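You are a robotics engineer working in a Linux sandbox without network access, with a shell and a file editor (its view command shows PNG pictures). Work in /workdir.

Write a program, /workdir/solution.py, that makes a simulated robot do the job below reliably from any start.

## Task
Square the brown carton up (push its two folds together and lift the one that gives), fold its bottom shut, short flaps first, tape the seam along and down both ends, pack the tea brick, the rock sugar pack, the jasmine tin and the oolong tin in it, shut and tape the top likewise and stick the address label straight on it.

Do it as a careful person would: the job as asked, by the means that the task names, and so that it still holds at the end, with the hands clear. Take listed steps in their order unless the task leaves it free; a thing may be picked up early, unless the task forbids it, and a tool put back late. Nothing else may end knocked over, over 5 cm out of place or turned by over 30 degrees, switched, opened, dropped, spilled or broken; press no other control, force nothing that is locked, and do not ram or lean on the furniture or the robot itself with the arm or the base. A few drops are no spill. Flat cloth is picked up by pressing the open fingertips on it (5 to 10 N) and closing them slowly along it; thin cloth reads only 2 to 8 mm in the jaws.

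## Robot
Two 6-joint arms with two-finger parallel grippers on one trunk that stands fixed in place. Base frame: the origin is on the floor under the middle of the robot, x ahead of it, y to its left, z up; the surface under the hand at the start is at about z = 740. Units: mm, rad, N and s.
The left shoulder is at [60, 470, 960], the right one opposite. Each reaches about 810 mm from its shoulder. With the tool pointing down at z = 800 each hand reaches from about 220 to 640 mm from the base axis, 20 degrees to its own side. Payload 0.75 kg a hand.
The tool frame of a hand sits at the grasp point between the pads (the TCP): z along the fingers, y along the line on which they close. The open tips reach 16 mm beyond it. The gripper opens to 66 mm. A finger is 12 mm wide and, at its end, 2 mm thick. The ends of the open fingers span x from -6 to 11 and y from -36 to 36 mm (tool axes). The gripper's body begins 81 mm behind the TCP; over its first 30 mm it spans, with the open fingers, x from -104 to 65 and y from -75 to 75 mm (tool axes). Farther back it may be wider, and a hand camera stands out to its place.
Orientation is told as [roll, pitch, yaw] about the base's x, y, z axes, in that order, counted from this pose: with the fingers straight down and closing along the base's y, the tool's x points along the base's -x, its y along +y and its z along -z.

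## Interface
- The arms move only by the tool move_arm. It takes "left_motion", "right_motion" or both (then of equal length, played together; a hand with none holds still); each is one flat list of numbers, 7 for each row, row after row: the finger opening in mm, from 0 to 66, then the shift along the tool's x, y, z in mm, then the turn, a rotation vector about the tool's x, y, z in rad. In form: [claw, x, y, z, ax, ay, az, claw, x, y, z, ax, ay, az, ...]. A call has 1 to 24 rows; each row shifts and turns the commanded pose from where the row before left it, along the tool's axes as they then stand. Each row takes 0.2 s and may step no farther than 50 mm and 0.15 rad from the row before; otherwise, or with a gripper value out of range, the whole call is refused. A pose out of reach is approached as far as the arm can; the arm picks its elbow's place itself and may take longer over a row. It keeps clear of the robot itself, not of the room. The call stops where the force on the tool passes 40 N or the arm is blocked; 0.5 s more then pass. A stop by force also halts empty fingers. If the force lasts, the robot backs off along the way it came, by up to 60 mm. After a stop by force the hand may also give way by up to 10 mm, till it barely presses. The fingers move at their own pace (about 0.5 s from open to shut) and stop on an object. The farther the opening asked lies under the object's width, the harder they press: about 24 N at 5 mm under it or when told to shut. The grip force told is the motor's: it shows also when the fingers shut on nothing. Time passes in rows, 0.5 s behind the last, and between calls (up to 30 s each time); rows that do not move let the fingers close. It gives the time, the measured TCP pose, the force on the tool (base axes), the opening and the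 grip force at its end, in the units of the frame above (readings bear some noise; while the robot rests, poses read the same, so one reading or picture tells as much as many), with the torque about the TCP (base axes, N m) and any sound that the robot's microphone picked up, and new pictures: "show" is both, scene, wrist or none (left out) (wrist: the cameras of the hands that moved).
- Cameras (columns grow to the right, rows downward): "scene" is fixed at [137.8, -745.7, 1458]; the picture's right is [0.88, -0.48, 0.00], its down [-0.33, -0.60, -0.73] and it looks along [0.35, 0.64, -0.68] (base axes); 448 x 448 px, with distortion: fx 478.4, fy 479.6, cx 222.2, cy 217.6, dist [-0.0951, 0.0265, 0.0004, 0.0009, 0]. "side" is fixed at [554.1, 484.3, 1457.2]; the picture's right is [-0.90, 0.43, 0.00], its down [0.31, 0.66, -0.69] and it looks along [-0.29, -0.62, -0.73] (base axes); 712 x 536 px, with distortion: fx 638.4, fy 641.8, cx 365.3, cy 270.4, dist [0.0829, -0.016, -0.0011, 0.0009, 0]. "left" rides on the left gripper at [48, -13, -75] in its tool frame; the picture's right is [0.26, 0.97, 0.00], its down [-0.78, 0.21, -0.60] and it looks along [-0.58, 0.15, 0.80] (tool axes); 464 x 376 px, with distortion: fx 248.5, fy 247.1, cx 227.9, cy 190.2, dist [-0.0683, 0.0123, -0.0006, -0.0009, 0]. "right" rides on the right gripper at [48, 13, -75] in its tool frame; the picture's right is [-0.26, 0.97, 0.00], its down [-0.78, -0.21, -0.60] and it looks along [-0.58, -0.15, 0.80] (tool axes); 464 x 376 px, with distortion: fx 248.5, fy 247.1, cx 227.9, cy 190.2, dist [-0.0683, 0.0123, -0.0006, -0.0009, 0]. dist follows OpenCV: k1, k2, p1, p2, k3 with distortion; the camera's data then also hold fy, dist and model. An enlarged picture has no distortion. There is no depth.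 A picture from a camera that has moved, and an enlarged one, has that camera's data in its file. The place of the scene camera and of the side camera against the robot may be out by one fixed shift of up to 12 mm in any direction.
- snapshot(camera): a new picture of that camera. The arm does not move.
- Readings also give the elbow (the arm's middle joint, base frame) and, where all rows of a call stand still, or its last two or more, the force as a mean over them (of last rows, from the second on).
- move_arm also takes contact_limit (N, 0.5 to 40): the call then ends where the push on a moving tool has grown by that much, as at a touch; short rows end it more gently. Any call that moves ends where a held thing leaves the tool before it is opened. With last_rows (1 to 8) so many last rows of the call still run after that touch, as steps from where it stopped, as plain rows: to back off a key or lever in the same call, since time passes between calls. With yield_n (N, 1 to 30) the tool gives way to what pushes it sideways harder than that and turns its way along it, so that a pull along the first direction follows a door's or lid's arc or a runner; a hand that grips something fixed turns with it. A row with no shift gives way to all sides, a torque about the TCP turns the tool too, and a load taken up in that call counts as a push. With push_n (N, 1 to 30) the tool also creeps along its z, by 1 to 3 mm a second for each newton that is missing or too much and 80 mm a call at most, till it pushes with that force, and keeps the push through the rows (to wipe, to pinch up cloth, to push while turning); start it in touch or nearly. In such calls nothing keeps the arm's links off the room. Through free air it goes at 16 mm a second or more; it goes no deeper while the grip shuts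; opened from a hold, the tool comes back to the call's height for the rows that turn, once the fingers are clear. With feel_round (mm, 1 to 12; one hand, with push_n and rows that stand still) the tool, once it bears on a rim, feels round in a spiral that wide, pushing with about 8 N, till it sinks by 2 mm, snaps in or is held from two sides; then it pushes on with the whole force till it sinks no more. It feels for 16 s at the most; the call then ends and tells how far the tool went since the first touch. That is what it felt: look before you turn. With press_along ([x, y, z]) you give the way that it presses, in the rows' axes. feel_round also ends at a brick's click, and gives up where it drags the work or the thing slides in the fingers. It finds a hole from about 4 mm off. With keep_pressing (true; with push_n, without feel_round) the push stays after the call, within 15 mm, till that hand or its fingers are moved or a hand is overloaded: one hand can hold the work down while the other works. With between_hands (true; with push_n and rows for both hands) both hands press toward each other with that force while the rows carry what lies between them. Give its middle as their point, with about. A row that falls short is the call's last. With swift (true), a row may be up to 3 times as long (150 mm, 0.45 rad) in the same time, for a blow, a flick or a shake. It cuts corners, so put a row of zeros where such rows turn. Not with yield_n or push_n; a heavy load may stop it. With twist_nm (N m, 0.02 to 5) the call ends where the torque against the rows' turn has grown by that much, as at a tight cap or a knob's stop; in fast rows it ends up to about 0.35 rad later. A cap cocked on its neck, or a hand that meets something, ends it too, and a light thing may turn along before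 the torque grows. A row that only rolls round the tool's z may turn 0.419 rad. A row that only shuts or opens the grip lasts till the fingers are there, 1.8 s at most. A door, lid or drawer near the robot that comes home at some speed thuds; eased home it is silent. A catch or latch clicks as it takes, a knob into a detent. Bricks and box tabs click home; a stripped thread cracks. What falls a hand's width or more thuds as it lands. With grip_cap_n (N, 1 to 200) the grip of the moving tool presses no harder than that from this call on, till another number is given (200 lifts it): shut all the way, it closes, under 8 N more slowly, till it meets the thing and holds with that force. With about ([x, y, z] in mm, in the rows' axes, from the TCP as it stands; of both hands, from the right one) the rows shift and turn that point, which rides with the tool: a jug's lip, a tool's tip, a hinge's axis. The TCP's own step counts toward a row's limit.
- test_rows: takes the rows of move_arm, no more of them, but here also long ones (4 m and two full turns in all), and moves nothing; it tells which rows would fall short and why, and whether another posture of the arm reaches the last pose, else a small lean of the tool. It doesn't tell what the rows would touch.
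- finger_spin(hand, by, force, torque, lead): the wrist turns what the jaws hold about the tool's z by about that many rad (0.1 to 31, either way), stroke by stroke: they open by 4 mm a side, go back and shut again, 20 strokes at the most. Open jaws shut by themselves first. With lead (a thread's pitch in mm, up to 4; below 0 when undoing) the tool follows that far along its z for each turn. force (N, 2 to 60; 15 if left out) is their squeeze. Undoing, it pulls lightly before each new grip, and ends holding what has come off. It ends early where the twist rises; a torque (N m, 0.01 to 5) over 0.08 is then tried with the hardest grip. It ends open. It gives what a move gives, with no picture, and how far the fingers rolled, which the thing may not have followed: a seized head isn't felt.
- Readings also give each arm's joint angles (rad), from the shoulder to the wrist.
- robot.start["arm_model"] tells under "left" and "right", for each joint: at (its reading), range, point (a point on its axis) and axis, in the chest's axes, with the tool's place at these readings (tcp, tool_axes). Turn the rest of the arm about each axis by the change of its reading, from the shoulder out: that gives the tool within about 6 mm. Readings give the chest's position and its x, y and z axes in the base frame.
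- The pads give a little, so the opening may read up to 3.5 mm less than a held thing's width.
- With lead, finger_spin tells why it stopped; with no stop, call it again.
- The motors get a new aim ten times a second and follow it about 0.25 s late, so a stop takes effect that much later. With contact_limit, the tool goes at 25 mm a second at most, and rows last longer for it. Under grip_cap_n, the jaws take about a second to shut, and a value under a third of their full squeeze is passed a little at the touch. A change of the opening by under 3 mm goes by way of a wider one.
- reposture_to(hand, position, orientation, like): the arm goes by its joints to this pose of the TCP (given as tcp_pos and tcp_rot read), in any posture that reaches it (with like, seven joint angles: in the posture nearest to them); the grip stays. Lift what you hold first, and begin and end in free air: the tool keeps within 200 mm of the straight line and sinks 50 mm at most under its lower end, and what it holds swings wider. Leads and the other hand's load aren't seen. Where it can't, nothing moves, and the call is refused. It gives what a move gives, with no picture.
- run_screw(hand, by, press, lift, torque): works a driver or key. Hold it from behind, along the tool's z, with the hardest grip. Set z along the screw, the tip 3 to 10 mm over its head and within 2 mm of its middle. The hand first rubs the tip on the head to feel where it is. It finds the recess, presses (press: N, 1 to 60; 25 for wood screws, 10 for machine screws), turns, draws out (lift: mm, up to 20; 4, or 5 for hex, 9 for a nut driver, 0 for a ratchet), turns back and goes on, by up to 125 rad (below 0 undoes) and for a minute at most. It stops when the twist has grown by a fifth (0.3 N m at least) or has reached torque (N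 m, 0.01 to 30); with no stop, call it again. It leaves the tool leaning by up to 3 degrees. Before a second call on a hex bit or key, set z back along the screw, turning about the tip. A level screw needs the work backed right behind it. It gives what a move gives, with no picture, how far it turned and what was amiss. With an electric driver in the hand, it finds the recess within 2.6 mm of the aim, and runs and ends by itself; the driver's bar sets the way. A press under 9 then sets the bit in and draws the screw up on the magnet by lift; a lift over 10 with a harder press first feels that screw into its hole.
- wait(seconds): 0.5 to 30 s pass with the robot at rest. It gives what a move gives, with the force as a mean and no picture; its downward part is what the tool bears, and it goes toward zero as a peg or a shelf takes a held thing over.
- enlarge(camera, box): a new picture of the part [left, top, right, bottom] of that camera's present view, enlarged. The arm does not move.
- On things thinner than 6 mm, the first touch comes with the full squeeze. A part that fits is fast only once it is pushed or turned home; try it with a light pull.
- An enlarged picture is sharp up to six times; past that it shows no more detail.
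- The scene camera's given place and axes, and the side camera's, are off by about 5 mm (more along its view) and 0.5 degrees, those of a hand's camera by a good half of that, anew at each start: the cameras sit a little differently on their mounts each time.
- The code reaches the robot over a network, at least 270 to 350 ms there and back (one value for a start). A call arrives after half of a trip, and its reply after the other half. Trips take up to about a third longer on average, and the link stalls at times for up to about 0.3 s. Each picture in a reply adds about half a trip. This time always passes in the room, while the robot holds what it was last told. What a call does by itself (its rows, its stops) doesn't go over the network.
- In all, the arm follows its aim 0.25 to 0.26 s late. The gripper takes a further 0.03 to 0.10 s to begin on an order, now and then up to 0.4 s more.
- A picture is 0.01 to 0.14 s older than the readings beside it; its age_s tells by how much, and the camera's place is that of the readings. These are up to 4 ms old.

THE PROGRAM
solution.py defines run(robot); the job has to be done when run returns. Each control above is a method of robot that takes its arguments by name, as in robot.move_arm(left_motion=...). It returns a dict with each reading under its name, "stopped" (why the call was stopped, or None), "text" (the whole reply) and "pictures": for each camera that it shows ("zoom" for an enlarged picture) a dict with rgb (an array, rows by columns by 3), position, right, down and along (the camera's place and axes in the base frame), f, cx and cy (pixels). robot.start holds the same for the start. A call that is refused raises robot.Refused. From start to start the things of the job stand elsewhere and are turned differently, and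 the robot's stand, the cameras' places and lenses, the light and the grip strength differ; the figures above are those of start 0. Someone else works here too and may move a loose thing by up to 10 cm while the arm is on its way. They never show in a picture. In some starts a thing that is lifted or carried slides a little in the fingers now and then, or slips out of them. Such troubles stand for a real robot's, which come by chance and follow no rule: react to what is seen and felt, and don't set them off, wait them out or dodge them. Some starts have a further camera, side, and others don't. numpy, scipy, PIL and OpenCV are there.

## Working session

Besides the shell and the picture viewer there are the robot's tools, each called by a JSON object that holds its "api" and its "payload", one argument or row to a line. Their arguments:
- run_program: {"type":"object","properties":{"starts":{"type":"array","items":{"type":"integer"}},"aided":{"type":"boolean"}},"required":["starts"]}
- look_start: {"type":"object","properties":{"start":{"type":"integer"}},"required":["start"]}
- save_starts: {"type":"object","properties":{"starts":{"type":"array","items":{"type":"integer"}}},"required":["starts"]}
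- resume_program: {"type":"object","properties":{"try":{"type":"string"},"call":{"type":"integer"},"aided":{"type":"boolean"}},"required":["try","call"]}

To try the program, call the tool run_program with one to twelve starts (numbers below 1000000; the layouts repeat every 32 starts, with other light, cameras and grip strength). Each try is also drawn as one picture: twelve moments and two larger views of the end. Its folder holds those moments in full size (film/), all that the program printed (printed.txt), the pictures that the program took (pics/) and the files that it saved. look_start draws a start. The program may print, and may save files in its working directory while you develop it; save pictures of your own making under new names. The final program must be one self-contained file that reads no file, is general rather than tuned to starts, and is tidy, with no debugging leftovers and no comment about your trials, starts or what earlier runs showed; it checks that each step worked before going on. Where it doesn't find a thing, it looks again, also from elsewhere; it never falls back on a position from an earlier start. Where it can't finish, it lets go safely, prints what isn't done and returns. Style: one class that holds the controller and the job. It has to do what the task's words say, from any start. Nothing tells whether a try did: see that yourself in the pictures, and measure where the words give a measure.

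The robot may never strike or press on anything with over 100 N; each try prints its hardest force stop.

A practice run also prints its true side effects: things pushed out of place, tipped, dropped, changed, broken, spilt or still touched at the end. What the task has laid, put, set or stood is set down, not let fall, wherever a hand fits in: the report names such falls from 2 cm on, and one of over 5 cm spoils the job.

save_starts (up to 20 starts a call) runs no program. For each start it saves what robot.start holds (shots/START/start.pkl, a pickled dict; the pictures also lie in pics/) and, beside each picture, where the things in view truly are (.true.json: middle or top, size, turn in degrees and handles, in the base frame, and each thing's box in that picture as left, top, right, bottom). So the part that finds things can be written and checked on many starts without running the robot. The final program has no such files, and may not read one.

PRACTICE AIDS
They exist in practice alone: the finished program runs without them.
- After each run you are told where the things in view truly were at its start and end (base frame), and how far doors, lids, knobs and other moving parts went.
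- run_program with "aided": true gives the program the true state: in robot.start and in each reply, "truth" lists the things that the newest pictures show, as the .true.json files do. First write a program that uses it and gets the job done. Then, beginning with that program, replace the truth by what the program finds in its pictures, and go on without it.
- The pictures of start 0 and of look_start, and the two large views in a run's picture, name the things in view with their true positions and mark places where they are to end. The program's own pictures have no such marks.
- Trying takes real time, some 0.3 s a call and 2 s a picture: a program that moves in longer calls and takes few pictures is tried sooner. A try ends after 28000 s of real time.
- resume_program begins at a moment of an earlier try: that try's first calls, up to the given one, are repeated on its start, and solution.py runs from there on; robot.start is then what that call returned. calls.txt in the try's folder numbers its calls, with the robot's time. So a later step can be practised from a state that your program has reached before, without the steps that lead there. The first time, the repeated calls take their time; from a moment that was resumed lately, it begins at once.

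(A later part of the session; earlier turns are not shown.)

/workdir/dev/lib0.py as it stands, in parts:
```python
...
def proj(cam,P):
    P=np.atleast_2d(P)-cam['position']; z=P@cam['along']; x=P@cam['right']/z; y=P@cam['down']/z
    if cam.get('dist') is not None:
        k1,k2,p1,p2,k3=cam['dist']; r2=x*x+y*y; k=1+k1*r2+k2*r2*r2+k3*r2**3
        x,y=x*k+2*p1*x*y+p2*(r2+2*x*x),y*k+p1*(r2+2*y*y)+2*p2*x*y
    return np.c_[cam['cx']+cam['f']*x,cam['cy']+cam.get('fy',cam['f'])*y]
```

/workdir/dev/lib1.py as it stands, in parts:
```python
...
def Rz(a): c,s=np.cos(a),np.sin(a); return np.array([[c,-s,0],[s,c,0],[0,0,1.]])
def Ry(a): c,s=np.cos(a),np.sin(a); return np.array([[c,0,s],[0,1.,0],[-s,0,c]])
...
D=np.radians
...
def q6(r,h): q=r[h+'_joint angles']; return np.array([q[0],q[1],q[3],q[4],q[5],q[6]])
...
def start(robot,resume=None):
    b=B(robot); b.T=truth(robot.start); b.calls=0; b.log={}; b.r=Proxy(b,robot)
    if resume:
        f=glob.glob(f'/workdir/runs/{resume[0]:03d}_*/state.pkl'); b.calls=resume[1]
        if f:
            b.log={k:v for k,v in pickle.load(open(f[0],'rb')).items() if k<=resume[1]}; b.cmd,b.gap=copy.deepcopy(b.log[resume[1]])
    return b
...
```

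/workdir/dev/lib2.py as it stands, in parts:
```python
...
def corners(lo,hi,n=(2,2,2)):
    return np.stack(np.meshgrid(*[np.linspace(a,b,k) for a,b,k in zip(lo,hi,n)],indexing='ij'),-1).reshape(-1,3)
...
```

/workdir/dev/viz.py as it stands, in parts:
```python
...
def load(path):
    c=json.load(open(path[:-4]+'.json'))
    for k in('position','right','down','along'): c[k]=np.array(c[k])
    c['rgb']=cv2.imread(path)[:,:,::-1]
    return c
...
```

View /workdir/tmp/o.png

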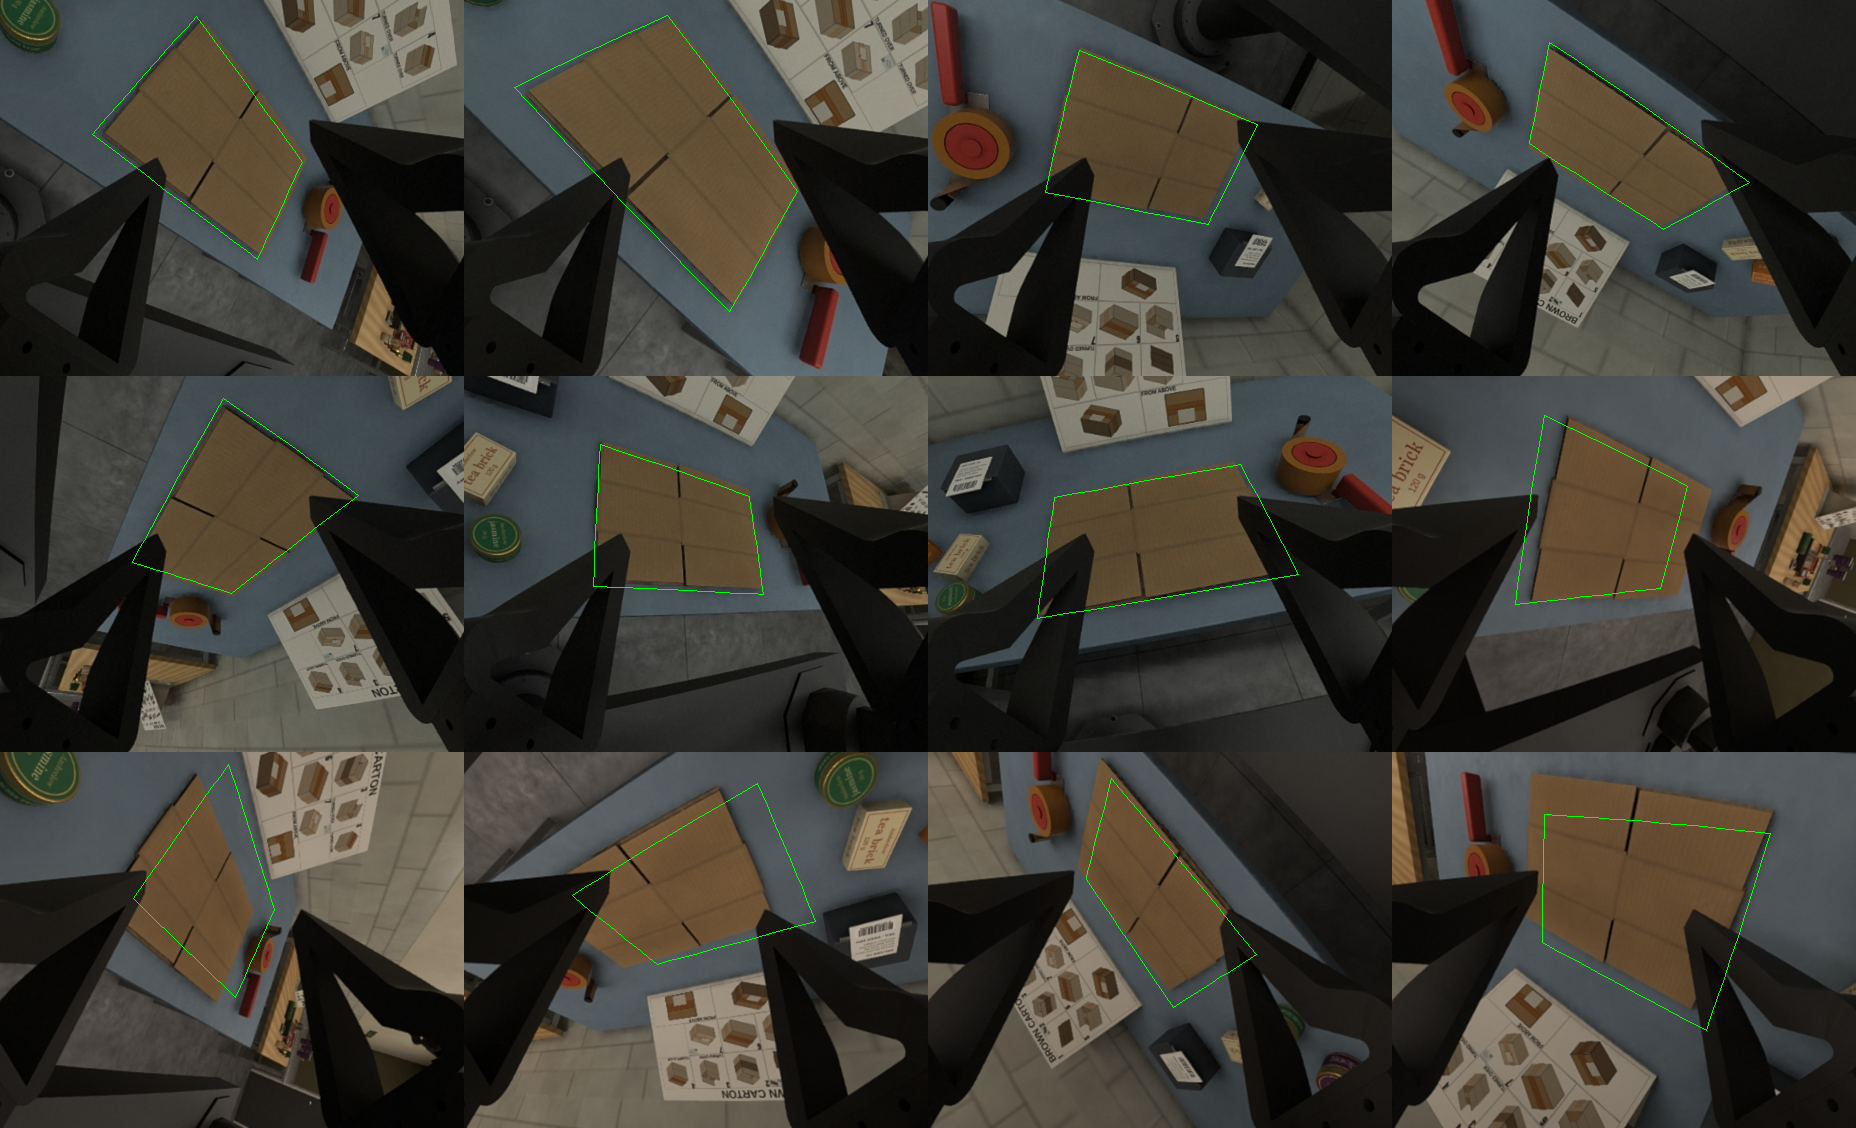

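View /workdir/tmp/z.png

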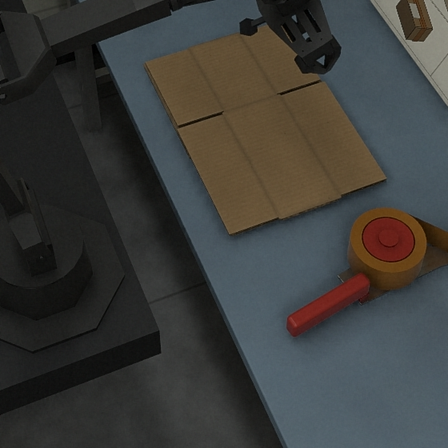

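```bash
cd /workdir && cat > tmp/col.py <<'E'
import sys; sys.path.insert(0,'dev')
from lib2 import *
import cv2
def uv(px):
    l=np.log(px.astype(float)+2); return np.c_[l[:,0]-l[:,2],l[:,1]-(l[:,0]+l[:,2])/2,l.mean(1)]
for s in range(32):
    st=pickle.load(open(f'shots/{s}/start.pkl','rb')); T={}
    for cam in st['pictures']:
        for t in json.load(open(f'shots/{s}/pics/000_{cam}.true.json'))['things']: T[t['name']]=t
    o='%2d '%s; c=st['pictures']['scene']; o+=str(np.array(c['position']).round().astype(int))+' f%d '%c['f']+str(c['rgb'].shape[:2])
    W=np.array([t['centre'] for k,t in T.items() if 'carton' in k and 'centre' in t]); 
    for cam in('scene','side','right','left'):
        c=st['pictures'][cam]; h,w=c['rgb'].shape[:2]; im=cv2.blur(c['rgb'],(3,3))
        def samp(P):
            p=proj(c,P).astype(int); p=p[(p>=0).all(1)&(p<[w,h]).all(1)]; return uv(im[p[:,1],p[:,0]])
        a=samp(corners([290,-600,740],[560,300,740],(30,60,1))); a=a[a[:,2]>np.percentile(a[:,2],30)]; a=np.median(a[a[:,0]<np.percentile(a[:,0],35)],0)
        b=samp((W[:,None]+corners([-25,-25,0],[25,25,0],(5,5,1))).reshape(-1,3)); 
        b=np.median(b[b[:,0]>=np.percentile(b[:,0],60)],0) if len(b)>20 else a*np.nan
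        o+=' | %5.2f %5.2f %3.0f d %4.2f %5.2f'%(a[0],a[1],np.exp(a[2]),*(b-a)[:2])
    print(o)
E
python3 tmp/col.py
```

```text
 0 [ 138 -746 1458] f478 (448, 448) | -0.22  0.02  78 d 0.85  0.05 | -0.18  0.02  95 d 0.80  0.06 | -0.24  0.04  83 d 0.84  0.06 | -0.24  0.01  85 d 0.83  0.05
 1 [ -81  436 1477] f532 (448, 448) | -0.13  0.02  74 d 0.84  0.06 | -0.07  0.02  78 d 0.85  0.06 | -0.12  0.04  74 d 0.84  0.06 | -0.22  0.04  79 d 0.40  0.02
 2 [  60 -747 1387] f500 (448, 448) | -0.12  0.05  73 d 0.86  0.06 | -0.08  0.03  78 d 0.82  0.06 | -0.15  0.03  73 d 0.84  0.06 | -0.16  0.05  67 d 0.86  0.07
 3 [ 235  603 1519] f464 (448, 448) | -0.10  0.04  69 d 0.82  0.06 | -0.11  0.04  83 d 0.83  0.06 | -0.16  0.03  82 d 0.84  0.06 | -0.15  0.05  75 d 0.84  0.06
 4 [ 233 -830 1470] f365 (448, 448) | -0.22  0.03  98 d 0.83  0.05 | -0.18  0.02  86 d 0.85  0.05 | -0.17  0.04  94 d 0.82  0.06 | -0.25  0.04  98 d 0.82  0.05
 5 [  93 -961 1740] f479 (448, 448) | -0.27  0.01  76 d 0.85  0.06 | -0.21  0.01  81 d 0.84  0.06 | -0.23  0.01  73 d 0.85  0.06 | -0.20  0.01  77 d 0.83  0.06
 6 [   -4 -1237  2079] f549 (448, 448) | -0.25  0.04  70 d 0.86  0.05 | -0.25  0.03  80 d 0.84  0.05 | -0.21  0.04  73 d 0.84  0.06 | -0.12  0.02  83 d 0.82  0.05
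 7 [ 254 -858 1398] f365 (448, 448) | -0.26  0.02  64 d 0.88  0.06 | -0.21  0.01  68 d 0.87  0.06 | -0.20  0.01  73 d 0.84  0.06 | -0.20  0.01  77 d 0.83  0.05
 8 [ 578 -688 1538] f441 (448, 448) | -0.18  0.03  67 d 0.86  0.06 | -0.16  0.02  78 d 0.85  0.06 | -0.15  0.03  74 d 0.83  0.06 | -0.21  0.03  79 d  nan   nan
 9 [ 776  513 1475] f414 (448, 448) |  0.01 -0.01  97 d 0.81  0.06 | -0.18  0.01  88 d 0.84  0.06 | -0.17  0.01  96 d 0.82  0.06 | -0.22  0.03  93 d 0.82  0.05
10 [ 325 -752 1632] f413 (448, 448) | -0.26  0.04  70 d 0.86  0.05 | -0.14  0.02  79 d 0.83  0.06 | -0.16  0.03  78 d 0.84  0.06 | -0.14  0.03  91 d 0.83  0.05
11 [ 347 -772 1462] f407 (448, 448) | -0.23  0.02  67 d 0.85  0.06 | -0.16  0.02  75 d 0.84  0.06 | -0.21  0.02  67 d 0.86  0.06 | -0.17 -0.01  86 d 0.83  0.05
12 [ 212 -775 1340] f417 (448, 448) | -0.18  0.04  97 d 0.84  0.05 | -0.16  0.01 110 d 0.80  0.06 | -0.17  0.03  90 d 0.83  0.06 | -0.13  0.02  87 d 0.83  0.06
13 [ 294 -526 1607] f376 (448, 448) | -0.11  0.02  81 d 0.84  0.06 | -0.13  0.01  81 d 0.86  0.06 | -0.14  0.02  88 d 0.84  0.06 | -0.16  0.02  74 d 0.84  0.06
14 [ 146 -809 1457] f438 (448, 448) | -0.17  0.04  71 d 0.85  0.06 | -0.09  0.01  71 d 0.83  0.07 | -0.19 -0.01  73 d 0.84  0.05 | -0.14  0.02  75 d 0.82  0.05
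15 [  134 -1057  1619] f520 (448, 448) | -0.13  0.06  76 d 0.85  0.06 | -0.08  0.05  70 d 0.86  0.07 | -0.09  0.05  72 d 0.85  0.06 | -0.15  0.06  76 d 0.86  0.06
16 [  13  389 1632] f405 (448, 448) | -0.12  0.02  93 d 0.83  0.06 | -0.23  0.03  90 d 0.84  0.06 | -0.21  0.04  80 d 0.84  0.05 | -0.20  0.04  86 d 0.83  0.05
17 [  118 -1103  1636] f537 (448, 448) | -0.16  0.04  77 d 0.86  0.06 | -0.22  0.04  79 d 0.84  0.05 | -0.09  0.02  89 d 0.82  0.05 | -0.08  0.03  94 d 0.82  0.05
18 [ 251 -729 1486] f346 (448, 448) | -0.30  0.04  82 d 0.84  0.05 | -0.17  0.03  77 d 0.86  0.06 | -0.27  0.05  83 d 0.83  0.06 | -0.20  0.03  78 d 0.78  0.04
19 [  211 -1042  1638] f512 (448, 448) | -0.22  0.05  76 d 0.85  0.06 | -0.09  0.04  78 d 0.81  0.06 | -0.16  0.04  73 d 0.84  0.06 | -0.10  0.04  69 d 0.84  0.06
20 [ 168 -772 1418] f444 (448, 448) | -0.06  0.05  69 d 0.88  0.07 | -0.02  0.04  73 d 0.85  0.07 | -0.05  0.04  70 d 0.86  0.07 | -0.06  0.05  85 d 0.83  0.06
21 [ 212 -620 1507] f340 (448, 448) | -0.22  0.01  73 d 0.85  0.06 | -0.23  0.02  85 d 0.84  0.06 | -0.20  0.01  79 d 0.83  0.06 | -0.17  0.01  99 d 0.81  0.05
22 [ 772 -436 1568] f444 (448, 448) | -0.19  0.03  78 d 0.83  0.06 | -0.15  0.03  74 d 0.84  0.06 | -0.25 -0.02  78 d 0.83  0.06 | -0.21  0.03  94 d 0.81  0.05
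23 [   10 -1038  1653] f549 (448, 448) | -0.20  0.02  80 d 0.84  0.05 | -0.21  0.04  80 d 0.83  0.05 | -0.19  0.04  91 d 0.82  0.05 | -0.23  0.03  74 d 0.85  0.04
24 [ 214 -770 1493] f343 (448, 448) | -0.23  0.04  75 d 0.84  0.05 | -0.23  0.03  65 d 0.84  0.06 | -0.21 -0.01  74 d 0.82  0.06 | -0.25  0.03  77 d  nan   nan
25 [ 243 -744 1396] f430 (448, 448) | -0.13  0.04  83 d 0.84  0.06 | -0.08  0.04  99 d 0.80  0.06 | -0.16  0.03  97 d 0.82  0.05 | -0.12  0.04  92 d 0.82  0.05
26 [ 175 -917 1504] f424 (448, 448) |  0.71 -0.07  83 d 0.89  0.09 | -0.22  0.05  67 d 0.87  0.06 | -0.16  0.04  80 d 0.83  0.06 | -0.22  0.04  76 d 0.83  0.05
27 [ 101 -779 1401] f421 (448, 448) | -0.16  0.01  75 d 0.84  0.06 | -0.18 -0.00  85 d 0.80  0.06 | -0.25  0.02  65 d 0.85  0.06 | -0.24  0.03  83 d 0.82  0.05
28 [ 156 -637 1516] f348 (448, 448) | -0.11  0.03  81 d 0.85  0.06 | -0.10  0.03  85 d 0.84  0.06 | -0.12  0.03  80 d 0.84  0.06 | -0.18  0.05  76 d 0.86  0.06
29 [ 282 -760 1471] f399 (448, 448) | -0.15  0.06  77 d 0.85  0.06 | -0.05  0.04  66 d 0.86  0.07 | -0.13  0.05  72 d 0.84  0.06 | -0.19  0.07  78 d 0.84  0.05
30 [ 261 -757 1419] f393 (448, 448) | -0.20  0.01  77 d 0.86  0.06 | -0.13  0.01  99 d 0.81  0.06 | -0.18  0.02  84 d 0.84  0.06 | -0.14  0.02  95 d  nan   nan
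31 [ 295 -802 1344] f378 (448, 448) | -0.14  0.05  68 d 0.87  0.06 | -0.03  0.03  96 d 0.80  0.06 | -0.13  0.04  80 d 0.84  0.06 | -0.12  0.05  71 d 0.85  0.06
```

```bash
mkdir -p /workdir/src && cd /workdir
cat > dev/vis.py <<'E'
from lib2 import *
import cv2
from scipy.ndimage import map_coordinates
SIGNS=np.array([[i,j,k] for i in(-1,1) for j in(-1,1) for k in(-1,1)],float)
def flat_panels(dl=4,ds=4,fl=80,th=1.5):
    out=[]
    for u,z,half,hv,t in((-80,1.5,110,50.5,0),(110,4.75,80,47,2),(-110,8,80,47,2),(80,11,110,50.5,0)):
        A=Ry(-D(t)); out.append((np.array([u,0,z]),A,np.array([half,hv,th])))
        for s in(-1,1): out.append((np.array([u,s*(hv+fl/2),z]),A,np.array([half-(dl if half>100 else ds),fl/2,th])))
    return out
def chroma(rgb):
    l=np.log(cv2.GaussianBlur(rgb,(0,0),.8).astype(np.float32)+2); return l[...,0]-l[...,2],l[...,1]-(l[...,0]+l[...,2])/2,np.exp(l.mean(2))
class View:
    def __init__(s,cam,tint):
        s.cam=dict(cam); s.rgb=cam['rgb']; s.h,s.w=s.rgb.shape[:2]
        u,v,l=chroma(s.rgb); u=u-tint[0]; v=v-tint[1]
        card=(u>.62)&(u<1.12)&(np.abs(v-.06)<.09)&(l>22); blue=(u<.1)&(l>22)
        s.cls=card.astype(np.float32)-blue; s.u,s.v,s.l=u,v,l
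        f=s.rgb.astype(np.float32); s.sig=f[...,0]*np.exp(-tint[0]/2)-f[...,2]*np.exp(tint[0]/2)
        s.K=np.array(cam['position'],float),np.column_stack([cam['right'],cam['down'],cam['along']])
    def proj(s,P,K=None):
        p,A=K or s.K; P=(P-p)@A; c=s.cam; z=np.maximum(P[...,2],5); x=P[...,0]/z; y=P[...,1]/z
        if c.get('dist') is not None:
            k1,k2,p1,p2,_=c['dist']; r2=np.minimum(x*x+y*y,2.5); k=1+k1*r2+k2*r2*r2
            x,y=x*k+2*p1*x*y+p2*(r2+2*x*x),y*k+p1*(r2+2*y*y)+2*p2*x*y
        return np.stack([c['cx']-OFF+c['f']*x,c['cy']-OFF+c.get('fy',c['f'])*y],-1)
    def at(s,im,uv): return map_coordinates(im,[uv[...,1],uv[...,0]],order=1,mode='constant')
    def outline(s,panels,step=7):
        """points on the silhouette: panel index, local point, normal in the picture"""
        mask=np.zeros((s.h+200,s.w+200),np.uint8); out=[]
        for k,(c,A,half) in enumerate(panels):
            e=(s.K[0]-c)@A; face=np.where(np.abs(e)>half,np.sign(e),0); pts=[]
            for i in range(3):
                j,m=(i+1)%3,(i+2)%3
                for sj in(-1,1):
                    for sm in(-1,1):
                        if (face[j]==sj)==(face[m]==sm): continue
                        n=max(2,int(2*half[i]/step)); L=np.zeros((n,3)); L[:,i]=np.linspace(-1,1,n); L[:,j]=sj; L[:,m]=sm
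                        uv=s.proj(c+(L*half)@A.T); pts.append(uv)
                        if n>3: out.append((k,L[1:-1],uv[1:-1],uv[2:]-uv[:-2],s.proj(c)))
            if pts: cv2.fillConvexPoly(mask,cv2.convexHull((np.clip(np.vstack(pts),-900,1500)*8+800).astype(np.int32)),1,shift=3)
        K,Ls,U,N=[],[],[],[]
        for k,L,uv,t,m in out:
            n=t[:,::-1]*[1,-1]/np.maximum(np.linalg.norm(t,axis=1),1e-6)[:,None]; n*=np.sign(((uv-m)*n).sum(1))[:,None]
            K.append(np.full(len(L),k)); Ls.append(L); U.append(uv); N.append(n)
        K,Ls,U,N=np.concatenate(K),np.vstack(Ls),np.vstack(U),np.vstack(N)
        ok=(U>3).all(1)&(U<[s.w-4,s.h-4]).all(1)
        for d in(1.5,5): ok&=s.at(mask.astype(np.float32),U+100+N*d)<.3
        return K[ok],Ls[ok],U[ok],N[ok]
    def edges(s,U,N,reach):
        t=np.arange(-reach-5,reach+5.1,.5); P=U[:,None]+N[:,None]*t[:,None]; cls=s.at(s.cls,P); sig=s.at(s.sig,P)
        idx=np.arange(10,len(t)-10); w=lambda a,lo,hi: np.mean([a[:,idx+k] for k in range(lo,hi)],0)
        inside,outside=w(cls,-9,-2),-w(cls,4,11); drop=w(sig,-3,0)-w(sig,1,4)
        score=np.where((inside>.6)&(outside>.45),drop,0)*(1-.3*(t[idx]/(reach+1))**2); b=score.argmax(1); r=np.arange(len(U)); ok=score[r,b]>4
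        k=idx[b][:,None]+np.arange(-4,5); g=np.maximum(sig[r[:,None],k-1]-sig[r[:,None],k+1],0)**2
        return ok,(g*t[k]).sum(1)/np.maximum(g.sum(1),1e-9)
    def shift(s,U,N,reach,turn):
        best=(-1e9,); m=U.mean(0); cls=cv2.blur(s.cls,(3,3)); g=np.arange(-reach,reach+1,3); G=np.stack(np.meshgrid(g,g),-1).reshape(-1,1,2)
        def pick(P):
            P=P.round().astype(int); return cls[P[...,1].clip(0,s.h-1),P[...,0].clip(0,s.w-1)]
        k=slice(None,None,max(1,len(U)//120))
        for a in np.radians(np.arange(-turn,turn+1,2)):
            Q=Rz(a)[:2,:2]; V=(U[k]-m)@Q.T+m; sc=(pick(V-N[k]*5+G)-pick(V+N[k]*5+G)).mean(1); i=sc.argmax()
            if sc[i]>best[0]: best=(sc[i],(U-m)@Q.T+m+G[i])
        return best[1]
OFF=0.5
def place(panels,p,R): return [(p+R@c,R@A,h) for c,A,h in panels]
def points(panels,K,L):
    c,A,h=(np.array(x) for x in zip(*panels)); return c[K]+np.einsum('nij,nj->ni',A[K],L*h[K])
def nudge(K,x): return K[0]+x[:3],rv(x[3:6])@K[1]
def tint_of(cam):
    u,v,l=chroma(cam['rgb']); p=proj(cam,corners([290,-600,740],[560,300,740],(40,80,1))); h,w=u.shape; p=p.astype(int); p=p[(p>=0).all(1)&(p<[w,h]).all(1)]
    a=np.c_[u[p[:,1],p[:,0]],v[p[:,1],p[:,0]],l[p[:,1],p[:,0]]]; a=a[a[:,2]>np.percentile(a[:,2],30)]
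    return np.median(a[a[:,0]<np.percentile(a[:,0],35)],0)
def pnp(V,panels,coarse=True):
    K0=V.K; x=np.zeros(6)
    for it,reach in enumerate((0,12,6,3,2)):
        if not reach and not coarse: continue
        K,L,U,N=V.outline(panels); P=points(panels,K,L)
        if reach: ok,t=V.edges(U,N,reach); T=U+N*t[:,None]
        else: T=V.shift(U,N,54,8); ok=np.ones(len(U),bool)
        f=lambda x:np.r_[((V.proj(P[ok],nudge(K0,x))-T[ok])*N[ok]).sum(1),x[:3]/(15 if reach else 1),x[3:]/.1]
        r=least_squares(f,x,loss='soft_l1',f_scale=.5,x_scale=[1,1,1,.003,.003,.003]); x=r.x; V.K=nudge(K0,x)
    V.obs=(K[ok],L[ok],T[ok],N[ok]); return x,ok.mean(),np.abs(r.fun[:-6]).mean()
E
cat > tmp/cal1.py <<'E'
import sys; sys.path.insert(0,'dev')
from vis import *
for d in('057_start6','058_start14','058_start16'):
    rec,T,sc,z=pickle.load(open(f'runs/{d}/cal.pkl','rb'))
    t=T['brown carton']; R=Rz(D(t['yaw'])); p=np.array([*t['centre'][:2],740])+R@[80,0,0]; M=place(flat_panels(),p,R); out=[]; ims=[]
    tint={h:np.median([tint_of(r[2]) for r in rec if r[0]==h],0) for h in('left','right')}
    for h,L,cam,cmd in rec:
        V=View(cam,tint[h]); K0=V.K; x,fr,e=pnp(V,M); Rt=rpy(L[h+'_tcp_rot']); pt=np.array(L[h+'_tcp_pos']); dp=V.K[0]+rv(x[3:])@(pt-K0[0])-pt
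        if d[0:3]=='057': print(h[0],q6(L,h),'tcp',dp.round(1),'rot(tool)',np.degrees(x[3:]@Rt).round(1),round(fr,2),round(e,2))
        out.append((h,L,V,K0)); im=cam['rgb'].copy()
        for u in V.outline(M)[2]: im[int(u[1]+.5),int(u[0]+.5)]=(0,255,0)
        ims.append(im)
    pickle.dump((out,p,R),open(f'tmp/{d}.pkl','wb'))
    if d[:3]=='057': cv2.imwrite('tmp/o.png',np.vstack([np.hstack(ims[i:i+6:2]) for i in(0,8,16)])[...,::-1])
E
time python3 tmp/cal1.py
```

```text
r [ 1.37  0.18  1.69 -0.91  1.33 -2.63] tcp [-4.6  5.1 -1.1] rot(tool) [ 0.9 -0.4  0.2] 0.96 0.18
r [ 1.45  1.07  0.62 -1.21  1.98 -2.35] tcp [-0.8  9.1 -2.6] rot(tool) [ 0.7 -0.8 -0.5] 0.95 0.21
r [ 1.15 -0.3   2.55 -1.41  0.68 -2.15] tcp [-6.4  3.   0.7] rot(tool) [ 0.5 -0.6  0.6] 0.87 0.26
r [-0.02 -0.52  2.2   0.11  1.02 -2.05] tcp [ 3.7 -2.7  5.2] rot(tool) [ 0.7 -1.   0.5] 0.97 0.19
r [ 0.07  0.11  1.22  0.21  2.06 -0.51] tcp [ 4.1 -4.8  2. ] rot(tool) [-1.  -0.9 -0.5] 0.89 0.13
r [-1.13 -0.09  2.53  1.03  1.75  0.22] tcp [-3.1 -6.2  2.9] rot(tool) [-1.  -0.3 -0.2] 0.93 0.21
r [ 1.4  -0.43  2.21 -0.44  1.53  0.69] tcp [-7.4 -1.4  1.6] rot(tool) [-0.8 -0.2  0.1] 0.89 0.26
r [-0.15 -0.1   1.93  0.87  1.21  1.41] tcp [-1.2 -3.3  4.4] rot(tool) [-0.6  1.   0.4] 0.82 0.17
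r [ 1.13  0.68  0.72 -0.28  1.9   1.8 ] tcp [-3.6  5.4  2.7] rot(tool) [ 0.1  0.9 -0.2] 0.78 0.17
r [-0.2  -0.04  2.06 -2.19 -1.29 -2.5 ] tcp [-3.4 -2.4  4.6] rot(tool) [-0.6  0.9  0.2] 0.87 0.2
r [ 1.43  0.55  1.11  2.12 -1.8   0.85] tcp [-2.9  3.1 -0.3] rot(tool) [ 0.3 -1.3 -0.2] 0.91 0.25
r [ 0.57 -0.11  1.5   2.79 -1.71  1.89] tcp [-0.2 -1.8  2. ] rot(tool) [-0.6 -1.2 -0.1] 0.96 0.19
r [ 1.6  -0.21  2.51  1.92 -1.42  2.15] tcp [-5.1 -0.8  2.5] rot(tool) [-0.8 -0.7  0.2] 0.75 0.28
r [-0.7   0.12  2.29 -2.32 -1.56  2.28] tcp [-3.3 -5.8  2.5] rot(tool) [-1.1 -0.8 -0.1] 0.93 0.25
l [ 0.78  0.46  1.29  0.22  0.62 -2.35] tcp [ -0.5   0.7 -14.4] rot(tool) [ 4.7 -0.8 -0.1] 0.94 0.2
l [ 1.48  0.96  0.76 -1.21  0.95 -2.19] tcp [ 0.5 -0.6  7.3] rot(tool) [ 4.1  2.2 -1.5] 0.82 0.26
l [ 1.38  0.3   1.92 -1.41  0.77  0.02] tcp [ 9.6 -1.4 12.1] rot(tool) [-3.9  1.9 -0.7] 0.93 0.2
l [0.89 0.14 2.22 2.77 0.65 0.12] tcp [-16.  -12.4  -2.5] rot(tool) [-5.4  3.  -1.3] 0.77 0.15
l [ 1.2   0.76  0.57 -0.04  1.5   0.36] tcp [ 9.6 12.2 -3.8] rot(tool) [-5.8  2.2 -4. ] 0.77 0.19
l [0.77 0.7  1.28 1.44 0.51 1.67] tcp [-17.7 -10.1 -14.1] rot(tool) [-4.  -4.1 -0.4] 0.85 0.23
l [ 1.44  0.43  1.43 -0.51  0.56  2.08] tcp [ 4.4  5.9 -9.2] rot(tool) [-1.7 -3.   0.3] 0.89 0.18
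l [ 1.01  0.32  1.59 -2.49 -0.63 -2.71] tcp [12.3 -2.2 -7. ] rot(tool) [-1.2 -2.9 -0.1] 0.88 0.2
l [ 0.83  0.94  0.47 -2.48 -1.39 -2.54] tcp [ 15.1  -5.2 -13.2] rot(tool) [-2.4 -4.7 -4.2] 0.8 0.21
l [ 1.51  0.59  1.15  2.64 -1.18 -2.38] tcp [  6.4 -14.3   7.4] rot(tool) [-0.4 -5.5 -1.6] 0.84 0.2
l [ 1.03  0.86  0.93 -2.7  -0.42 -1.02] tcp [  4.1 -10.6   0.5] rot(tool) [2.7 0.4 0.1] 0.81 0.23
l [ 1.47  0.5   1.78  0.98 -0.64  1.47] tcp [-21.9 -13.3  -9.1] rot(tool) [-4.6  3.9 -0.3] 1.0 0.17
l [ 1.32  0.64  0.7   2.59 -1.55  2.31] tcp [ 15.5 -13.2   9.7] rot(tool) [-5.9  1.  -3.7] 0.93 0.25
l [ 0.76  0.35  1.75 -2.1  -0.79  2.6 ] tcp [ 12.9   5.3 -16.4] rot(tool) [-4.3  0.2 -0.8] 0.86 0.17
real	0m24.725s
user	0m22.666s
sys	0m2.240s
```

```bash
cd /workdir && cat > tmp/cal2.py <<'E'
import sys; sys.path.insert(0,'dev')
from vis import *
import vis
def torque(h,q):
    g=SG[h]; p,R,E,W=fk(h,q); A=Rz(g*q[0]); F=A@Ry(q[1]+q[2]); S=SH[h]
    M=[(.8,S+.68*(E-S)),(.32,E+.35*(W-E)),(.41,E+.83*(W-E)),(.12,W+R@[0,0,42]),(.6,p+R@[-12,0,-95])]
    J=[(Z*g,S,0),(A[:,1],S,0),(A[:,1],E,1),(g*F[:,2],W,2),((F@Rz(g*q[3]))[:,1],W,3),(g*R[:,2],W,4)]
    return np.array([sum(ax@np.cross(c-o,-Z*9.81*m) for m,c in M[k:]) for ax,o,k in J])/1000
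def camK(h,L,K0,dq,mount):
    q=q6(L,h); p0,R0_=fk(h,q)[:2]; p,R=fk(h,q+dq)[:2]
    c=R0_.T@(K0[0]-p0); A=R0_.T@K0[1]
    return p+R@(c+mount[:3]),R@rv(mount[3:])@A
for d in('057_start6','058_start14','058_start16'):
    out,p,R=pickle.load(open(f'tmp/{d}.pkl','rb')); rec=pickle.load(open(f'runs/{d}/cal.pkl','rb'))[0]
    for h in('right','left'):
        O=[]
        for (hh,L,V,K0),r in zip(out,rec):
            if hh!=h: continue
            q=q6(L,h); qc=min([ik(h,*r[3],f)[0] for f in(0,1)],key=lambda k:np.abs(k-q).sum()); O.append((L,V,K0,torque(h,q),qc-q))
        for mode in('off','off+grav','off+grav+back','off+grav+dir','all'):
            def dq(x,o): return x[:6]+x[12:18]*o[3]*('grav' in mode or mode=='all')+x[18:24]*np.tanh(o[3]/.03)*('back' in mode or mode=='all')+x[24:30]*np.tanh(o[4]/.003)*('dir' in mode or mode=='all')
            def f(x):
                M=place(flat_panels(4+x[30],4+x[31],80+x[32]),p,R); r=[]
                for o in O:
                    K,L,T,N=o[1].obs; r.append(((o[1].proj(points(M,K,L),camK(h,o[0],o[2],dq(x,o),x[6:12]))-T)*N).sum(1))
                return np.r_[np.concatenate(r),x[:6]/.1,x[6:9]/3,x[9:12]/.01,x[12:30]/.05,x[30:]/3]
            s=least_squares(f,np.zeros(33),loss='soft_l1',f_scale=.7,x_scale='jac',max_nfev=25); x=s.x
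            print(d[4:],h[0],mode.ljust(14),'res %.2f'%np.abs(s.fun[:-33]).mean(),'off',np.degrees(x[:6]).round(1),'m',x[6:9].round(1),np.degrees(x[9:12]).round(1),*(['\n      c',np.degrees(x[12:18]),'b',np.degrees(x[18:24]),'d',np.degrees(x[24:30]),x[30:]] if mode=='all' else []))
E
time python3 tmp/cal2.py
```

```text
start6 r off            res 0.31 off [-0.1  0.4 -0.2  0.9 -0.4 -0. ] m [ 4.6 -1.7 -5.1] [-0.  -0.3  0. ]
start6 r off+grav       res 0.30 off [-0.1  0.2 -0.1  0.9 -0.4 -0.1] m [ 4.4 -2.  -5.1] [-0.1 -0.3  0.1]
start6 r off+grav+back  res 0.29 off [-0.1  0.2 -0.1  0.9 -0.4 -0.1] m [ 4.2 -1.8 -5.2] [-0.1 -0.3  0.1]
start6 r off+grav+dir   res 0.30 off [-0.1  0.3 -0.1  0.9 -0.4 -0.1] m [ 4.3 -2.  -5.2] [-0.1 -0.3  0.1]
start6 r all            res 0.29 off [-0.1  0.2 -0.1  0.9 -0.4 -0.1] m [ 4.2 -1.9 -5.3] [-0.1 -0.3  0.1] 
      c [-0.    0.01 -0.02  0.07  0.31  0.05] b [-0.    0.06 -0.02  0.01 -0.07 -0.03] d [ 0.01 -0.    0.02  0.   -0.02 -0.01] [-0.29 -0.43  0.1 ]
start6 l off            res 0.79 off [ 0.9  1.3 -0.9 -5.4  3.4  4.6] m [ 2.4 -0.4  1.9] [-0.4 -0.1 -0.5]
start6 l off+grav       res 0.52 off [ 0.9  2.3 -0.7 -5.3  3.4  4.6] m [ 2.4  0.3 -0.2] [-0.4 -0.  -0.3]
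start6 l off+grav+back  res 0.49 off [ 0.9  1.9 -0.5 -5.3  3.4  4.5] m [ 2.2  0.4 -0.2] [-0.4  0.  -0.4]
start6 l off+grav+dir   res 0.47 off [ 0.9  2.1 -0.3 -5.4  3.4  4.6] m [2.4 1.4 0.4] [-0.3 -0.  -0.3]
start6 l all            res 0.46 off [ 0.9  1.1 -0.3 -5.4  3.4  4.3] m [2.2 1.  0.6] [-0.3 -0.  -0.6] 
      c [  0.    -0.1   -0.13  -0.26  -0.06 -16.73] b [-0.    0.96 -0.23 -0.01 -0.05  0.85] d [ 0.05 -0.03 -0.01  0.14  0.02 -0.05] [ 0.03 -0.85  0.59]
start14 r off            res 1.48 off [ 2.   2.2  0.2 -3.  -4.9  3.5] m [ -2.3   2.9 -13.4] [-0.3  0.5 -0.3]
start14 r off+grav       res 0.80 off [ 2.  -1.3 -0.3 -3.  -4.9  3.1] m [ 2.4  1.5 -6.7] [-0.4  0.  -0.1]
start14 r off+grav+back  res 0.80 off [ 1.9 -1.  -0.2 -3.  -4.9  3.1] m [ 2.5  1.7 -6.6] [-0.4  0.  -0.1]
start14 r off+grav+dir   res 0.73 off [ 1.9 -0.5 -0.1 -3.  -4.9  3.1] m [ 3.8  0.7 -7.3] [-0.4  0.  -0.1]
start14 r all            res 0.73 off [ 1.9 -0.4  0.1 -2.9 -4.9  3.1] m [ 3.8  0.7 -7.4] [-0.4  0.  -0.1] 
      c [ 0.    0.28  0.23  2.17  0.89 -9.08] b [ 0.   -0.1   0.01 -0.06 -0.08  0.21] d [-0.15  0.09 -0.14 -0.1  -0.11 -0.17] [-0.4  -0.27 -1.16]
start14 l off            res 0.45 off [ 1.1  0.4 -0.2 -4.1  0.8  1.1] m [-0.6  1.4  0.6] [-0.1 -0.  -0.1]
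start14 l off+grav       res 0.33 off [ 1.1  1.2 -0.3 -4.   0.9  1. ] m [-0.3  1.4 -0.2] [-0.2 -0.   0. ]
start14 l off+grav+back  res 0.33 off [ 1.1  0.9 -0.2 -4.   0.9  1.1] m [-0.4  1.4 -0.2] [-0.2  0.   0. ]
start14 l off+grav+dir   res 0.32 off [ 1.1  0.8 -0.1 -4.   0.9  1. ] m [-0.4  1.4  0.5] [-0.2  0.   0. ]
start14 l all            res 0.32 off [ 1.   0.6 -0.1 -4.   0.9  1.1] m [-0.5  1.4  0.6] [-0.2  0.   0. ] 
      c [-0.   -0.04 -0.04  0.    0.08 -3.98] b [ 0.    0.16 -0.01 -0.03 -0.05  0.1 ] d [-0.01 -0.01 -0.01 -0.01  0.1   0.  ] [ 0.25 -0.82  0.35]
start16 r off            res 0.54 off [ 0.7  0.3 -0.5 -1.9  0.5  2.9] m [-0.6 -1.6  8.7] [0.1 0.1 0.2]
start16 r off+grav       res 0.37 off [ 0.7  1.1 -0.3 -1.9  0.4  3. ] m [-1.4 -1.5  7.9] [0.1 0.1 0.1]
start16 r off+grav+back  res 0.36 off [ 0.7  0.9 -0.2 -1.9  0.4  3.1] m [-1.4 -1.6  7.8] [0.1 0.1 0.1]
start16 r off+grav+dir   res 0.36 off [ 0.7  1.1 -0.3 -1.9  0.4  3.1] m [-1.  -1.3  7.9] [0.1 0.1 0.1]
start16 r all            res 0.36 off [ 0.7  0.9 -0.2 -1.9  0.5  3.1] m [-1.  -1.4  7.8] [0.1 0.1 0.1] 
      c [ 0.   -0.08 -0.15 -0.44 -0.01  0.6 ] b [ 0.    0.22 -0.06  0.04 -0.02 -0.22] d [ 0.03  0.07 -0.01 -0.    0.01  0.  ] [-0.27 -0.64  0.43]
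start16 l off            res 0.99 off [-0.6  0.   0.5  4.3 -4.5  4.4] m [ 7.4 -3.7 -8.5] [ 0.3  0.  -0. ]
start16 l off+grav       res 0.82 off [-0.6 -1.2  1.5  4.3 -4.5  4.4] m [ 8.2 -4.  -8.7] [ 0.3 -0.  -0.1]
start16 l off+grav+back  res 0.74 off [-0.5 -1.1  1.9  4.2 -4.5  4.4] m [ 7.5 -3.  -8.8] [ 0.5  0.1 -0.1]
start16 l off+grav+dir   res 0.68 off [-0.6 -1.1  2.1  4.3 -4.4  4.3] m [  7.9  -3.1 -10.2] [0.4 0.  0. ]
start16 l all            res 0.67 off [-0.6 -0.9  1.8  4.4 -4.4  4.3] m [  7.9  -3.  -10.2] [0.4 0.1 0. ] 
      c [-0.    0.16 -0.52 -0.11  0.37 14.5 ] b [-0.   -0.22  0.42  0.01  0.05 -0.39] d [-0.17  0.09 -0.03 -0.09 -0.12  0.06] [-0.17 -0.77  1.8 ]
real	0m58.864s
user	1m48.111s
sys	0m0.650s
```

```bash
cd /workdir && cat > tmp/cal3.py <<'E'
import sys; sys.path.insert(0,'dev')
from vis import *
exec(open('tmp/cal2.py').read().split('def camK')[0].split('import vis')[1])
def fk2(h,q,x):
    g=SG[h]; A=rv([x[3],x[4],0])@Rz(g*q[0]); E=SH[h]+x[:3]+A@Ry(q[1]+.196)@[0,x[7],305.85+x[5]]; F=A@Ry(q[1]+q[2]); W=E+F@[x[8],0,300.+x[6]]
    R=F@Rz(g*q[3])@Ry(q[4])@Rz(g*q[5]); return W+R@[0,0,199.74],R
names=dict(base=[18,19,20],tilt=[21,22],links=[23,24],side=[25,26],f=[27],pp=[28,29],grav=[13,14])
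for d in('057_start6','058_start14','058_start16'):
    out,p,R=pickle.load(open(f'tmp/{d}.pkl','rb')); M=place(flat_panels(3.9,3.4,80.2),p,R)
    for h in('right','left'):
        O=[]
        for (hh,L,V,K0) in out:
            if hh!=h: continue
            q=q6(L,h); p0,R0_=fk(h,q)[:2]; K,Lc,T,N=[a[::3] for a in V.obs]; O.append((q,V,R0_.T@(K0[0]-p0),R0_.T@K0[1],torque(h,q),points(M,K,Lc),T,N))
        for mode in('grav','base','tilt','links','f','base tilt','base tilt grav','base tilt links grav','base tilt grav links side f pp'):
            idx=list(range(12))+sum([names[k] for k in mode.split()],[]); sig=np.r_[[.1]*6,[5]*3,[.01]*3,[.05]*6,[20]*3,.05,.05,10,10,5,5,.02,3,3]
            def f(y):
                x=np.zeros(30); x[idx]=y*sig[idx]; r=[]
                for q,V,c,A,tau,P,T,N in O:
                    pp,RR=fk2(h,q+x[:6]+x[12:18]*tau,x[18:27]); uv=V.proj(P,(pp+RR@(c+x[6:9]),RR@rv(x[9:12])@A)); uv=uv+(uv-[228,190])*x[27]+x[28:30]
                    r.append(((uv-T)*N).sum(1))
                return np.r_[np.concatenate(r),y]
            s=least_squares(f,np.zeros(len(idx)),loss='soft_l1',f_scale=.7,x_scale='jac',max_nfev=15); x=np.zeros(30); x[idx]=s.x*sig[idx]; x[[13,14,21,22]]*=57.3; x[27]*=100
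            print(d[9:],h[0],'res %.2f'%np.abs(s.fun[:-len(idx)]).mean(),'m',x[6:9].round(1),*[k+str(x[names[k]].round(2)) for k in mode.split()])
E
time OMP_NUM_THREADS=1 python3 tmp/cal3.py
```

```text
6 r res 0.31 m [ 4.3 -1.6 -5.5] grav[ 0.01 -0.02]
6 r res 0.29 m [ 4.  -1.9 -4.9] base[-0.69 -0.06 -0.57]
6 r res 0.30 m [ 4.1 -1.9 -5.4] tilt[0.1  0.13]
6 r res 0.29 m [ 4.3 -1.5 -5.7] links[-0.8  -0.11]
6 r res 0.31 m [ 5.2 -1.5 -6.9] f[0.42]
6 r res 0.26 m [ 3.9 -1.6 -5. ] base[-1.86  0.09 -3.06] tilt[ 0.29 -0.22]
6 r res 0.25 m [ 4.4 -1.4 -6.3] base[-0.63  0.15 -4.58] tilt[ 0.31 -0.26] grav[0.04 0.  ]
6 r res 0.25 m [ 4.8 -1.  -7.7] base[ 0.31  0.73 -4.99] tilt[ 0.33 -0.29] links[-0.95 -0.27] grav[0.05 0.02]
6 r res 0.24 m [ 4.6 -1.1 -7.4] base[-0.02  0.69 -3.98] tilt[ 0.37 -0.23] grav[0.06 0.04] links[-0.73  0.11] side[0.32 0.6 ] f[0.02] pp[-0.26 -0.05]
6 l res 0.56 m [1.3 0.2 1. ] grav[-0.1  -0.14]
6 l res 0.46 m [ 4.   0.5 -4.6] base[11.11 -3.19 -4.6 ]
6 l res 0.73 m [ 1.2 -0.8  4.5] tilt[ 1.25 -0.01]
6 l res 0.51 m [ 2.3  1.2 -0.2] links[1.55 3.97]
6 l res 0.80 m [ 3.  -1.   1.3] f[0.17]
6 l res 0.46 m [ 3.9  0.4 -4.9] base[10.66 -3.49 -5.18] tilt[-0.07 -0.01]
6 l res 0.45 m [ 3.8  1.6 -4.2] base[ 9.73 -3.01 -4.83] tilt[-0.12 -0.02] grav[ 0.   -0.09]
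6 l res 0.46 m [ 2.9  0.1 -3. ] base[ 8.03 -1.78 -4.08] tilt[-0.02  0.06] links[0.78 0.58] grav[-0.   -0.09]
6 l res 0.55 m [ 1.7 -0.   0.6] base[-5.04 -3.05 -2.66] tilt[0.02 0.36] grav[-0.   -0.01] links[0.32 4.  ] side[ 1.47 -0.23] f[-0.04] pp[-1.11 -0.05]
14 r res 1.25 m [  4.5   3.9 -12.6] grav[ 0.35 -0.12]
14 r res 0.66 m [-1.7  0.5 -0.2] base[-15.18  -0.36   1.58]
14 r res 1.10 m [  0.2   2.1 -11.2] tilt[-1.06  0.5 ]
14 r res 0.80 m [  4.2   1.9 -15.2] links[-11.53  -7.39]
14 r res 1.53 m [ -0.7   3.1 -15.8] f[0.22]
14 r res 0.57 m [-2.3  2.2  0.5] base[-16.52   0.18   0.61] tilt[-0.63 -0.54]
14 r res 0.55 m [-1.2  2.4 -1.7] base[-14.65   0.74  -1.89] tilt[-0.52 -0.58] grav[ 0.07 -0.11]
14 r res 0.58 m [-0.5  1.5 -5.7] base[-11.47   3.63  -0.21] tilt[-0.43 -0.12] links[-2.68 -1.71] grav[ 0.06 -0.08]
14 r res 0.55 m [-1.   3.6 -2.6] base[-13.7    2.32  -1.87] tilt[-0.78 -0.79] grav[ 0.09 -0.  ] links[-2.5  -0.87] side[-2.8   0.38] f[-0.4] pp[ 1.12 -0.13]
14 l res 0.37 m [-0.8  1.2  0.3] grav[-0.05 -0.07]
14 l res 0.33 m [-0.   1.3 -1.4] base[ 3.88 -1.95 -5.77]
14 l res 0.47 m [-0.9  1.3  2. ] tilt[0.39 0.25]
14 l res 0.34 m [-0.1  1.2  0.2] links[0.46 2.36]
14 l res 0.47 m [-0.2  1.1  0.3] f[0.25]
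14 l res 0.32 m [ 0.4  1.3 -2.5] base[ 3.81 -2.29 -6.44] tilt[-0.4 -0.1]
14 l res 0.32 m [ 0.3  1.3 -2.5] base[ 3.9  -2.34 -6.43] tilt[-0.39 -0.09] grav[ 0.01 -0.03]
14 l res 0.31 m [-0.6  1.5  0.3] base[ 1.88  2.12 -4.29] tilt[-0.35 -0.08] links[1.59 1.84] grav[-0.   -0.03]
14 l res 0.30 m [-0.4  1.4  1.4] base[-0.13  7.38 -1.8 ] tilt[-0.42 -0.07] grav[-0.02 -0.02] links[3.29 3.47] side[-0.66  0.8 ] f[0.69] pp[-0.37  0.65]
16 r res 0.50 m [-1.1 -2.1  9.4] grav[-0.07 -0.02]
16 r res 0.36 m [-0.2 -0.5  6.5] base[ 3.42  1.1  -0.19]
16 r res 0.47 m [-0.9 -1.1  8.3] tilt[-0.12 -0.4 ]
16 r res 0.38 m [-1.3 -0.9 10. ] links[2.62 1.62]
16 r res 0.56 m [-0.1 -1.6  7.5] f[0.59]
16 r res 0.32 m [-0.5 -0.6  6.4] base[ 2.68 -0.19 -2.83] tilt[ 0.04 -0.42]
16 r res 0.32 m [-0.4 -0.7  6.1] base[ 3.08 -0.25 -3.09] tilt[ 0.04 -0.43] grav[ 0.01 -0.02]
16 r res 0.32 m [-0.  -0.6  4.4] base[ 4.17  0.8  -3.72] tilt[ 0.09 -0.45] links[-1.26 -0.65] grav[ 0.02 -0.01]
16 r res 0.31 m [-0.2 -0.6  4.1] base[ 4.64  1.2  -3.58] tilt[ 0.01 -0.48] grav[0.02 0.  ] links[-1.67 -0.9 ] side[-0.46  0.17] f[-0.06] pp[-0.75 -1.13]
16 l res 0.91 m [ 6.9 -3.4 -6.8] grav[ 0.09 -0.07]
16 l res 0.70 m [ 2.8 -3.6  1.5] base[-13.11   5.19  -5.63]
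16 l res 0.97 m [ 5.5 -3.2 -6.5] tilt[ 0.55 -0.43]
16 l res 0.80 m [ 4.7 -5.6 -6. ] links[-6.28 -1.63]
16 l res 1.00 m [ 5.  -2.5 -5.2] f[-0.61]
16 l res 0.68 m [ 2.8 -3.9  0.9] base[-12.72   5.43  -6.83] tilt[-0.01 -0.48]
16 l res 0.64 m [ 1.9 -3.2  3. ] base[-14.59   8.28  -4.83] tilt[-0.03 -0.5 ] grav[-0.03 -0.21]
16 l res 0.64 m [ 2.2 -2.1  3.2] base[-14.45   8.73  -4.02] tilt[-0.02 -0.52] links[-0.69  1.89] grav[ 0.   -0.17]
16 l res 0.62 m [ 2.2 -3.9  4.7] base[-19.75  14.89  -3.33] tilt[-0.03 -0.58] grav[ 0.02 -0.19] links[2.29 5.79] side[ 1.49 -1.56] f[1.17] pp[ 0.39 -0.36]
real	0m24.883s
user	0m24.386s
sys	0m0.463s
```

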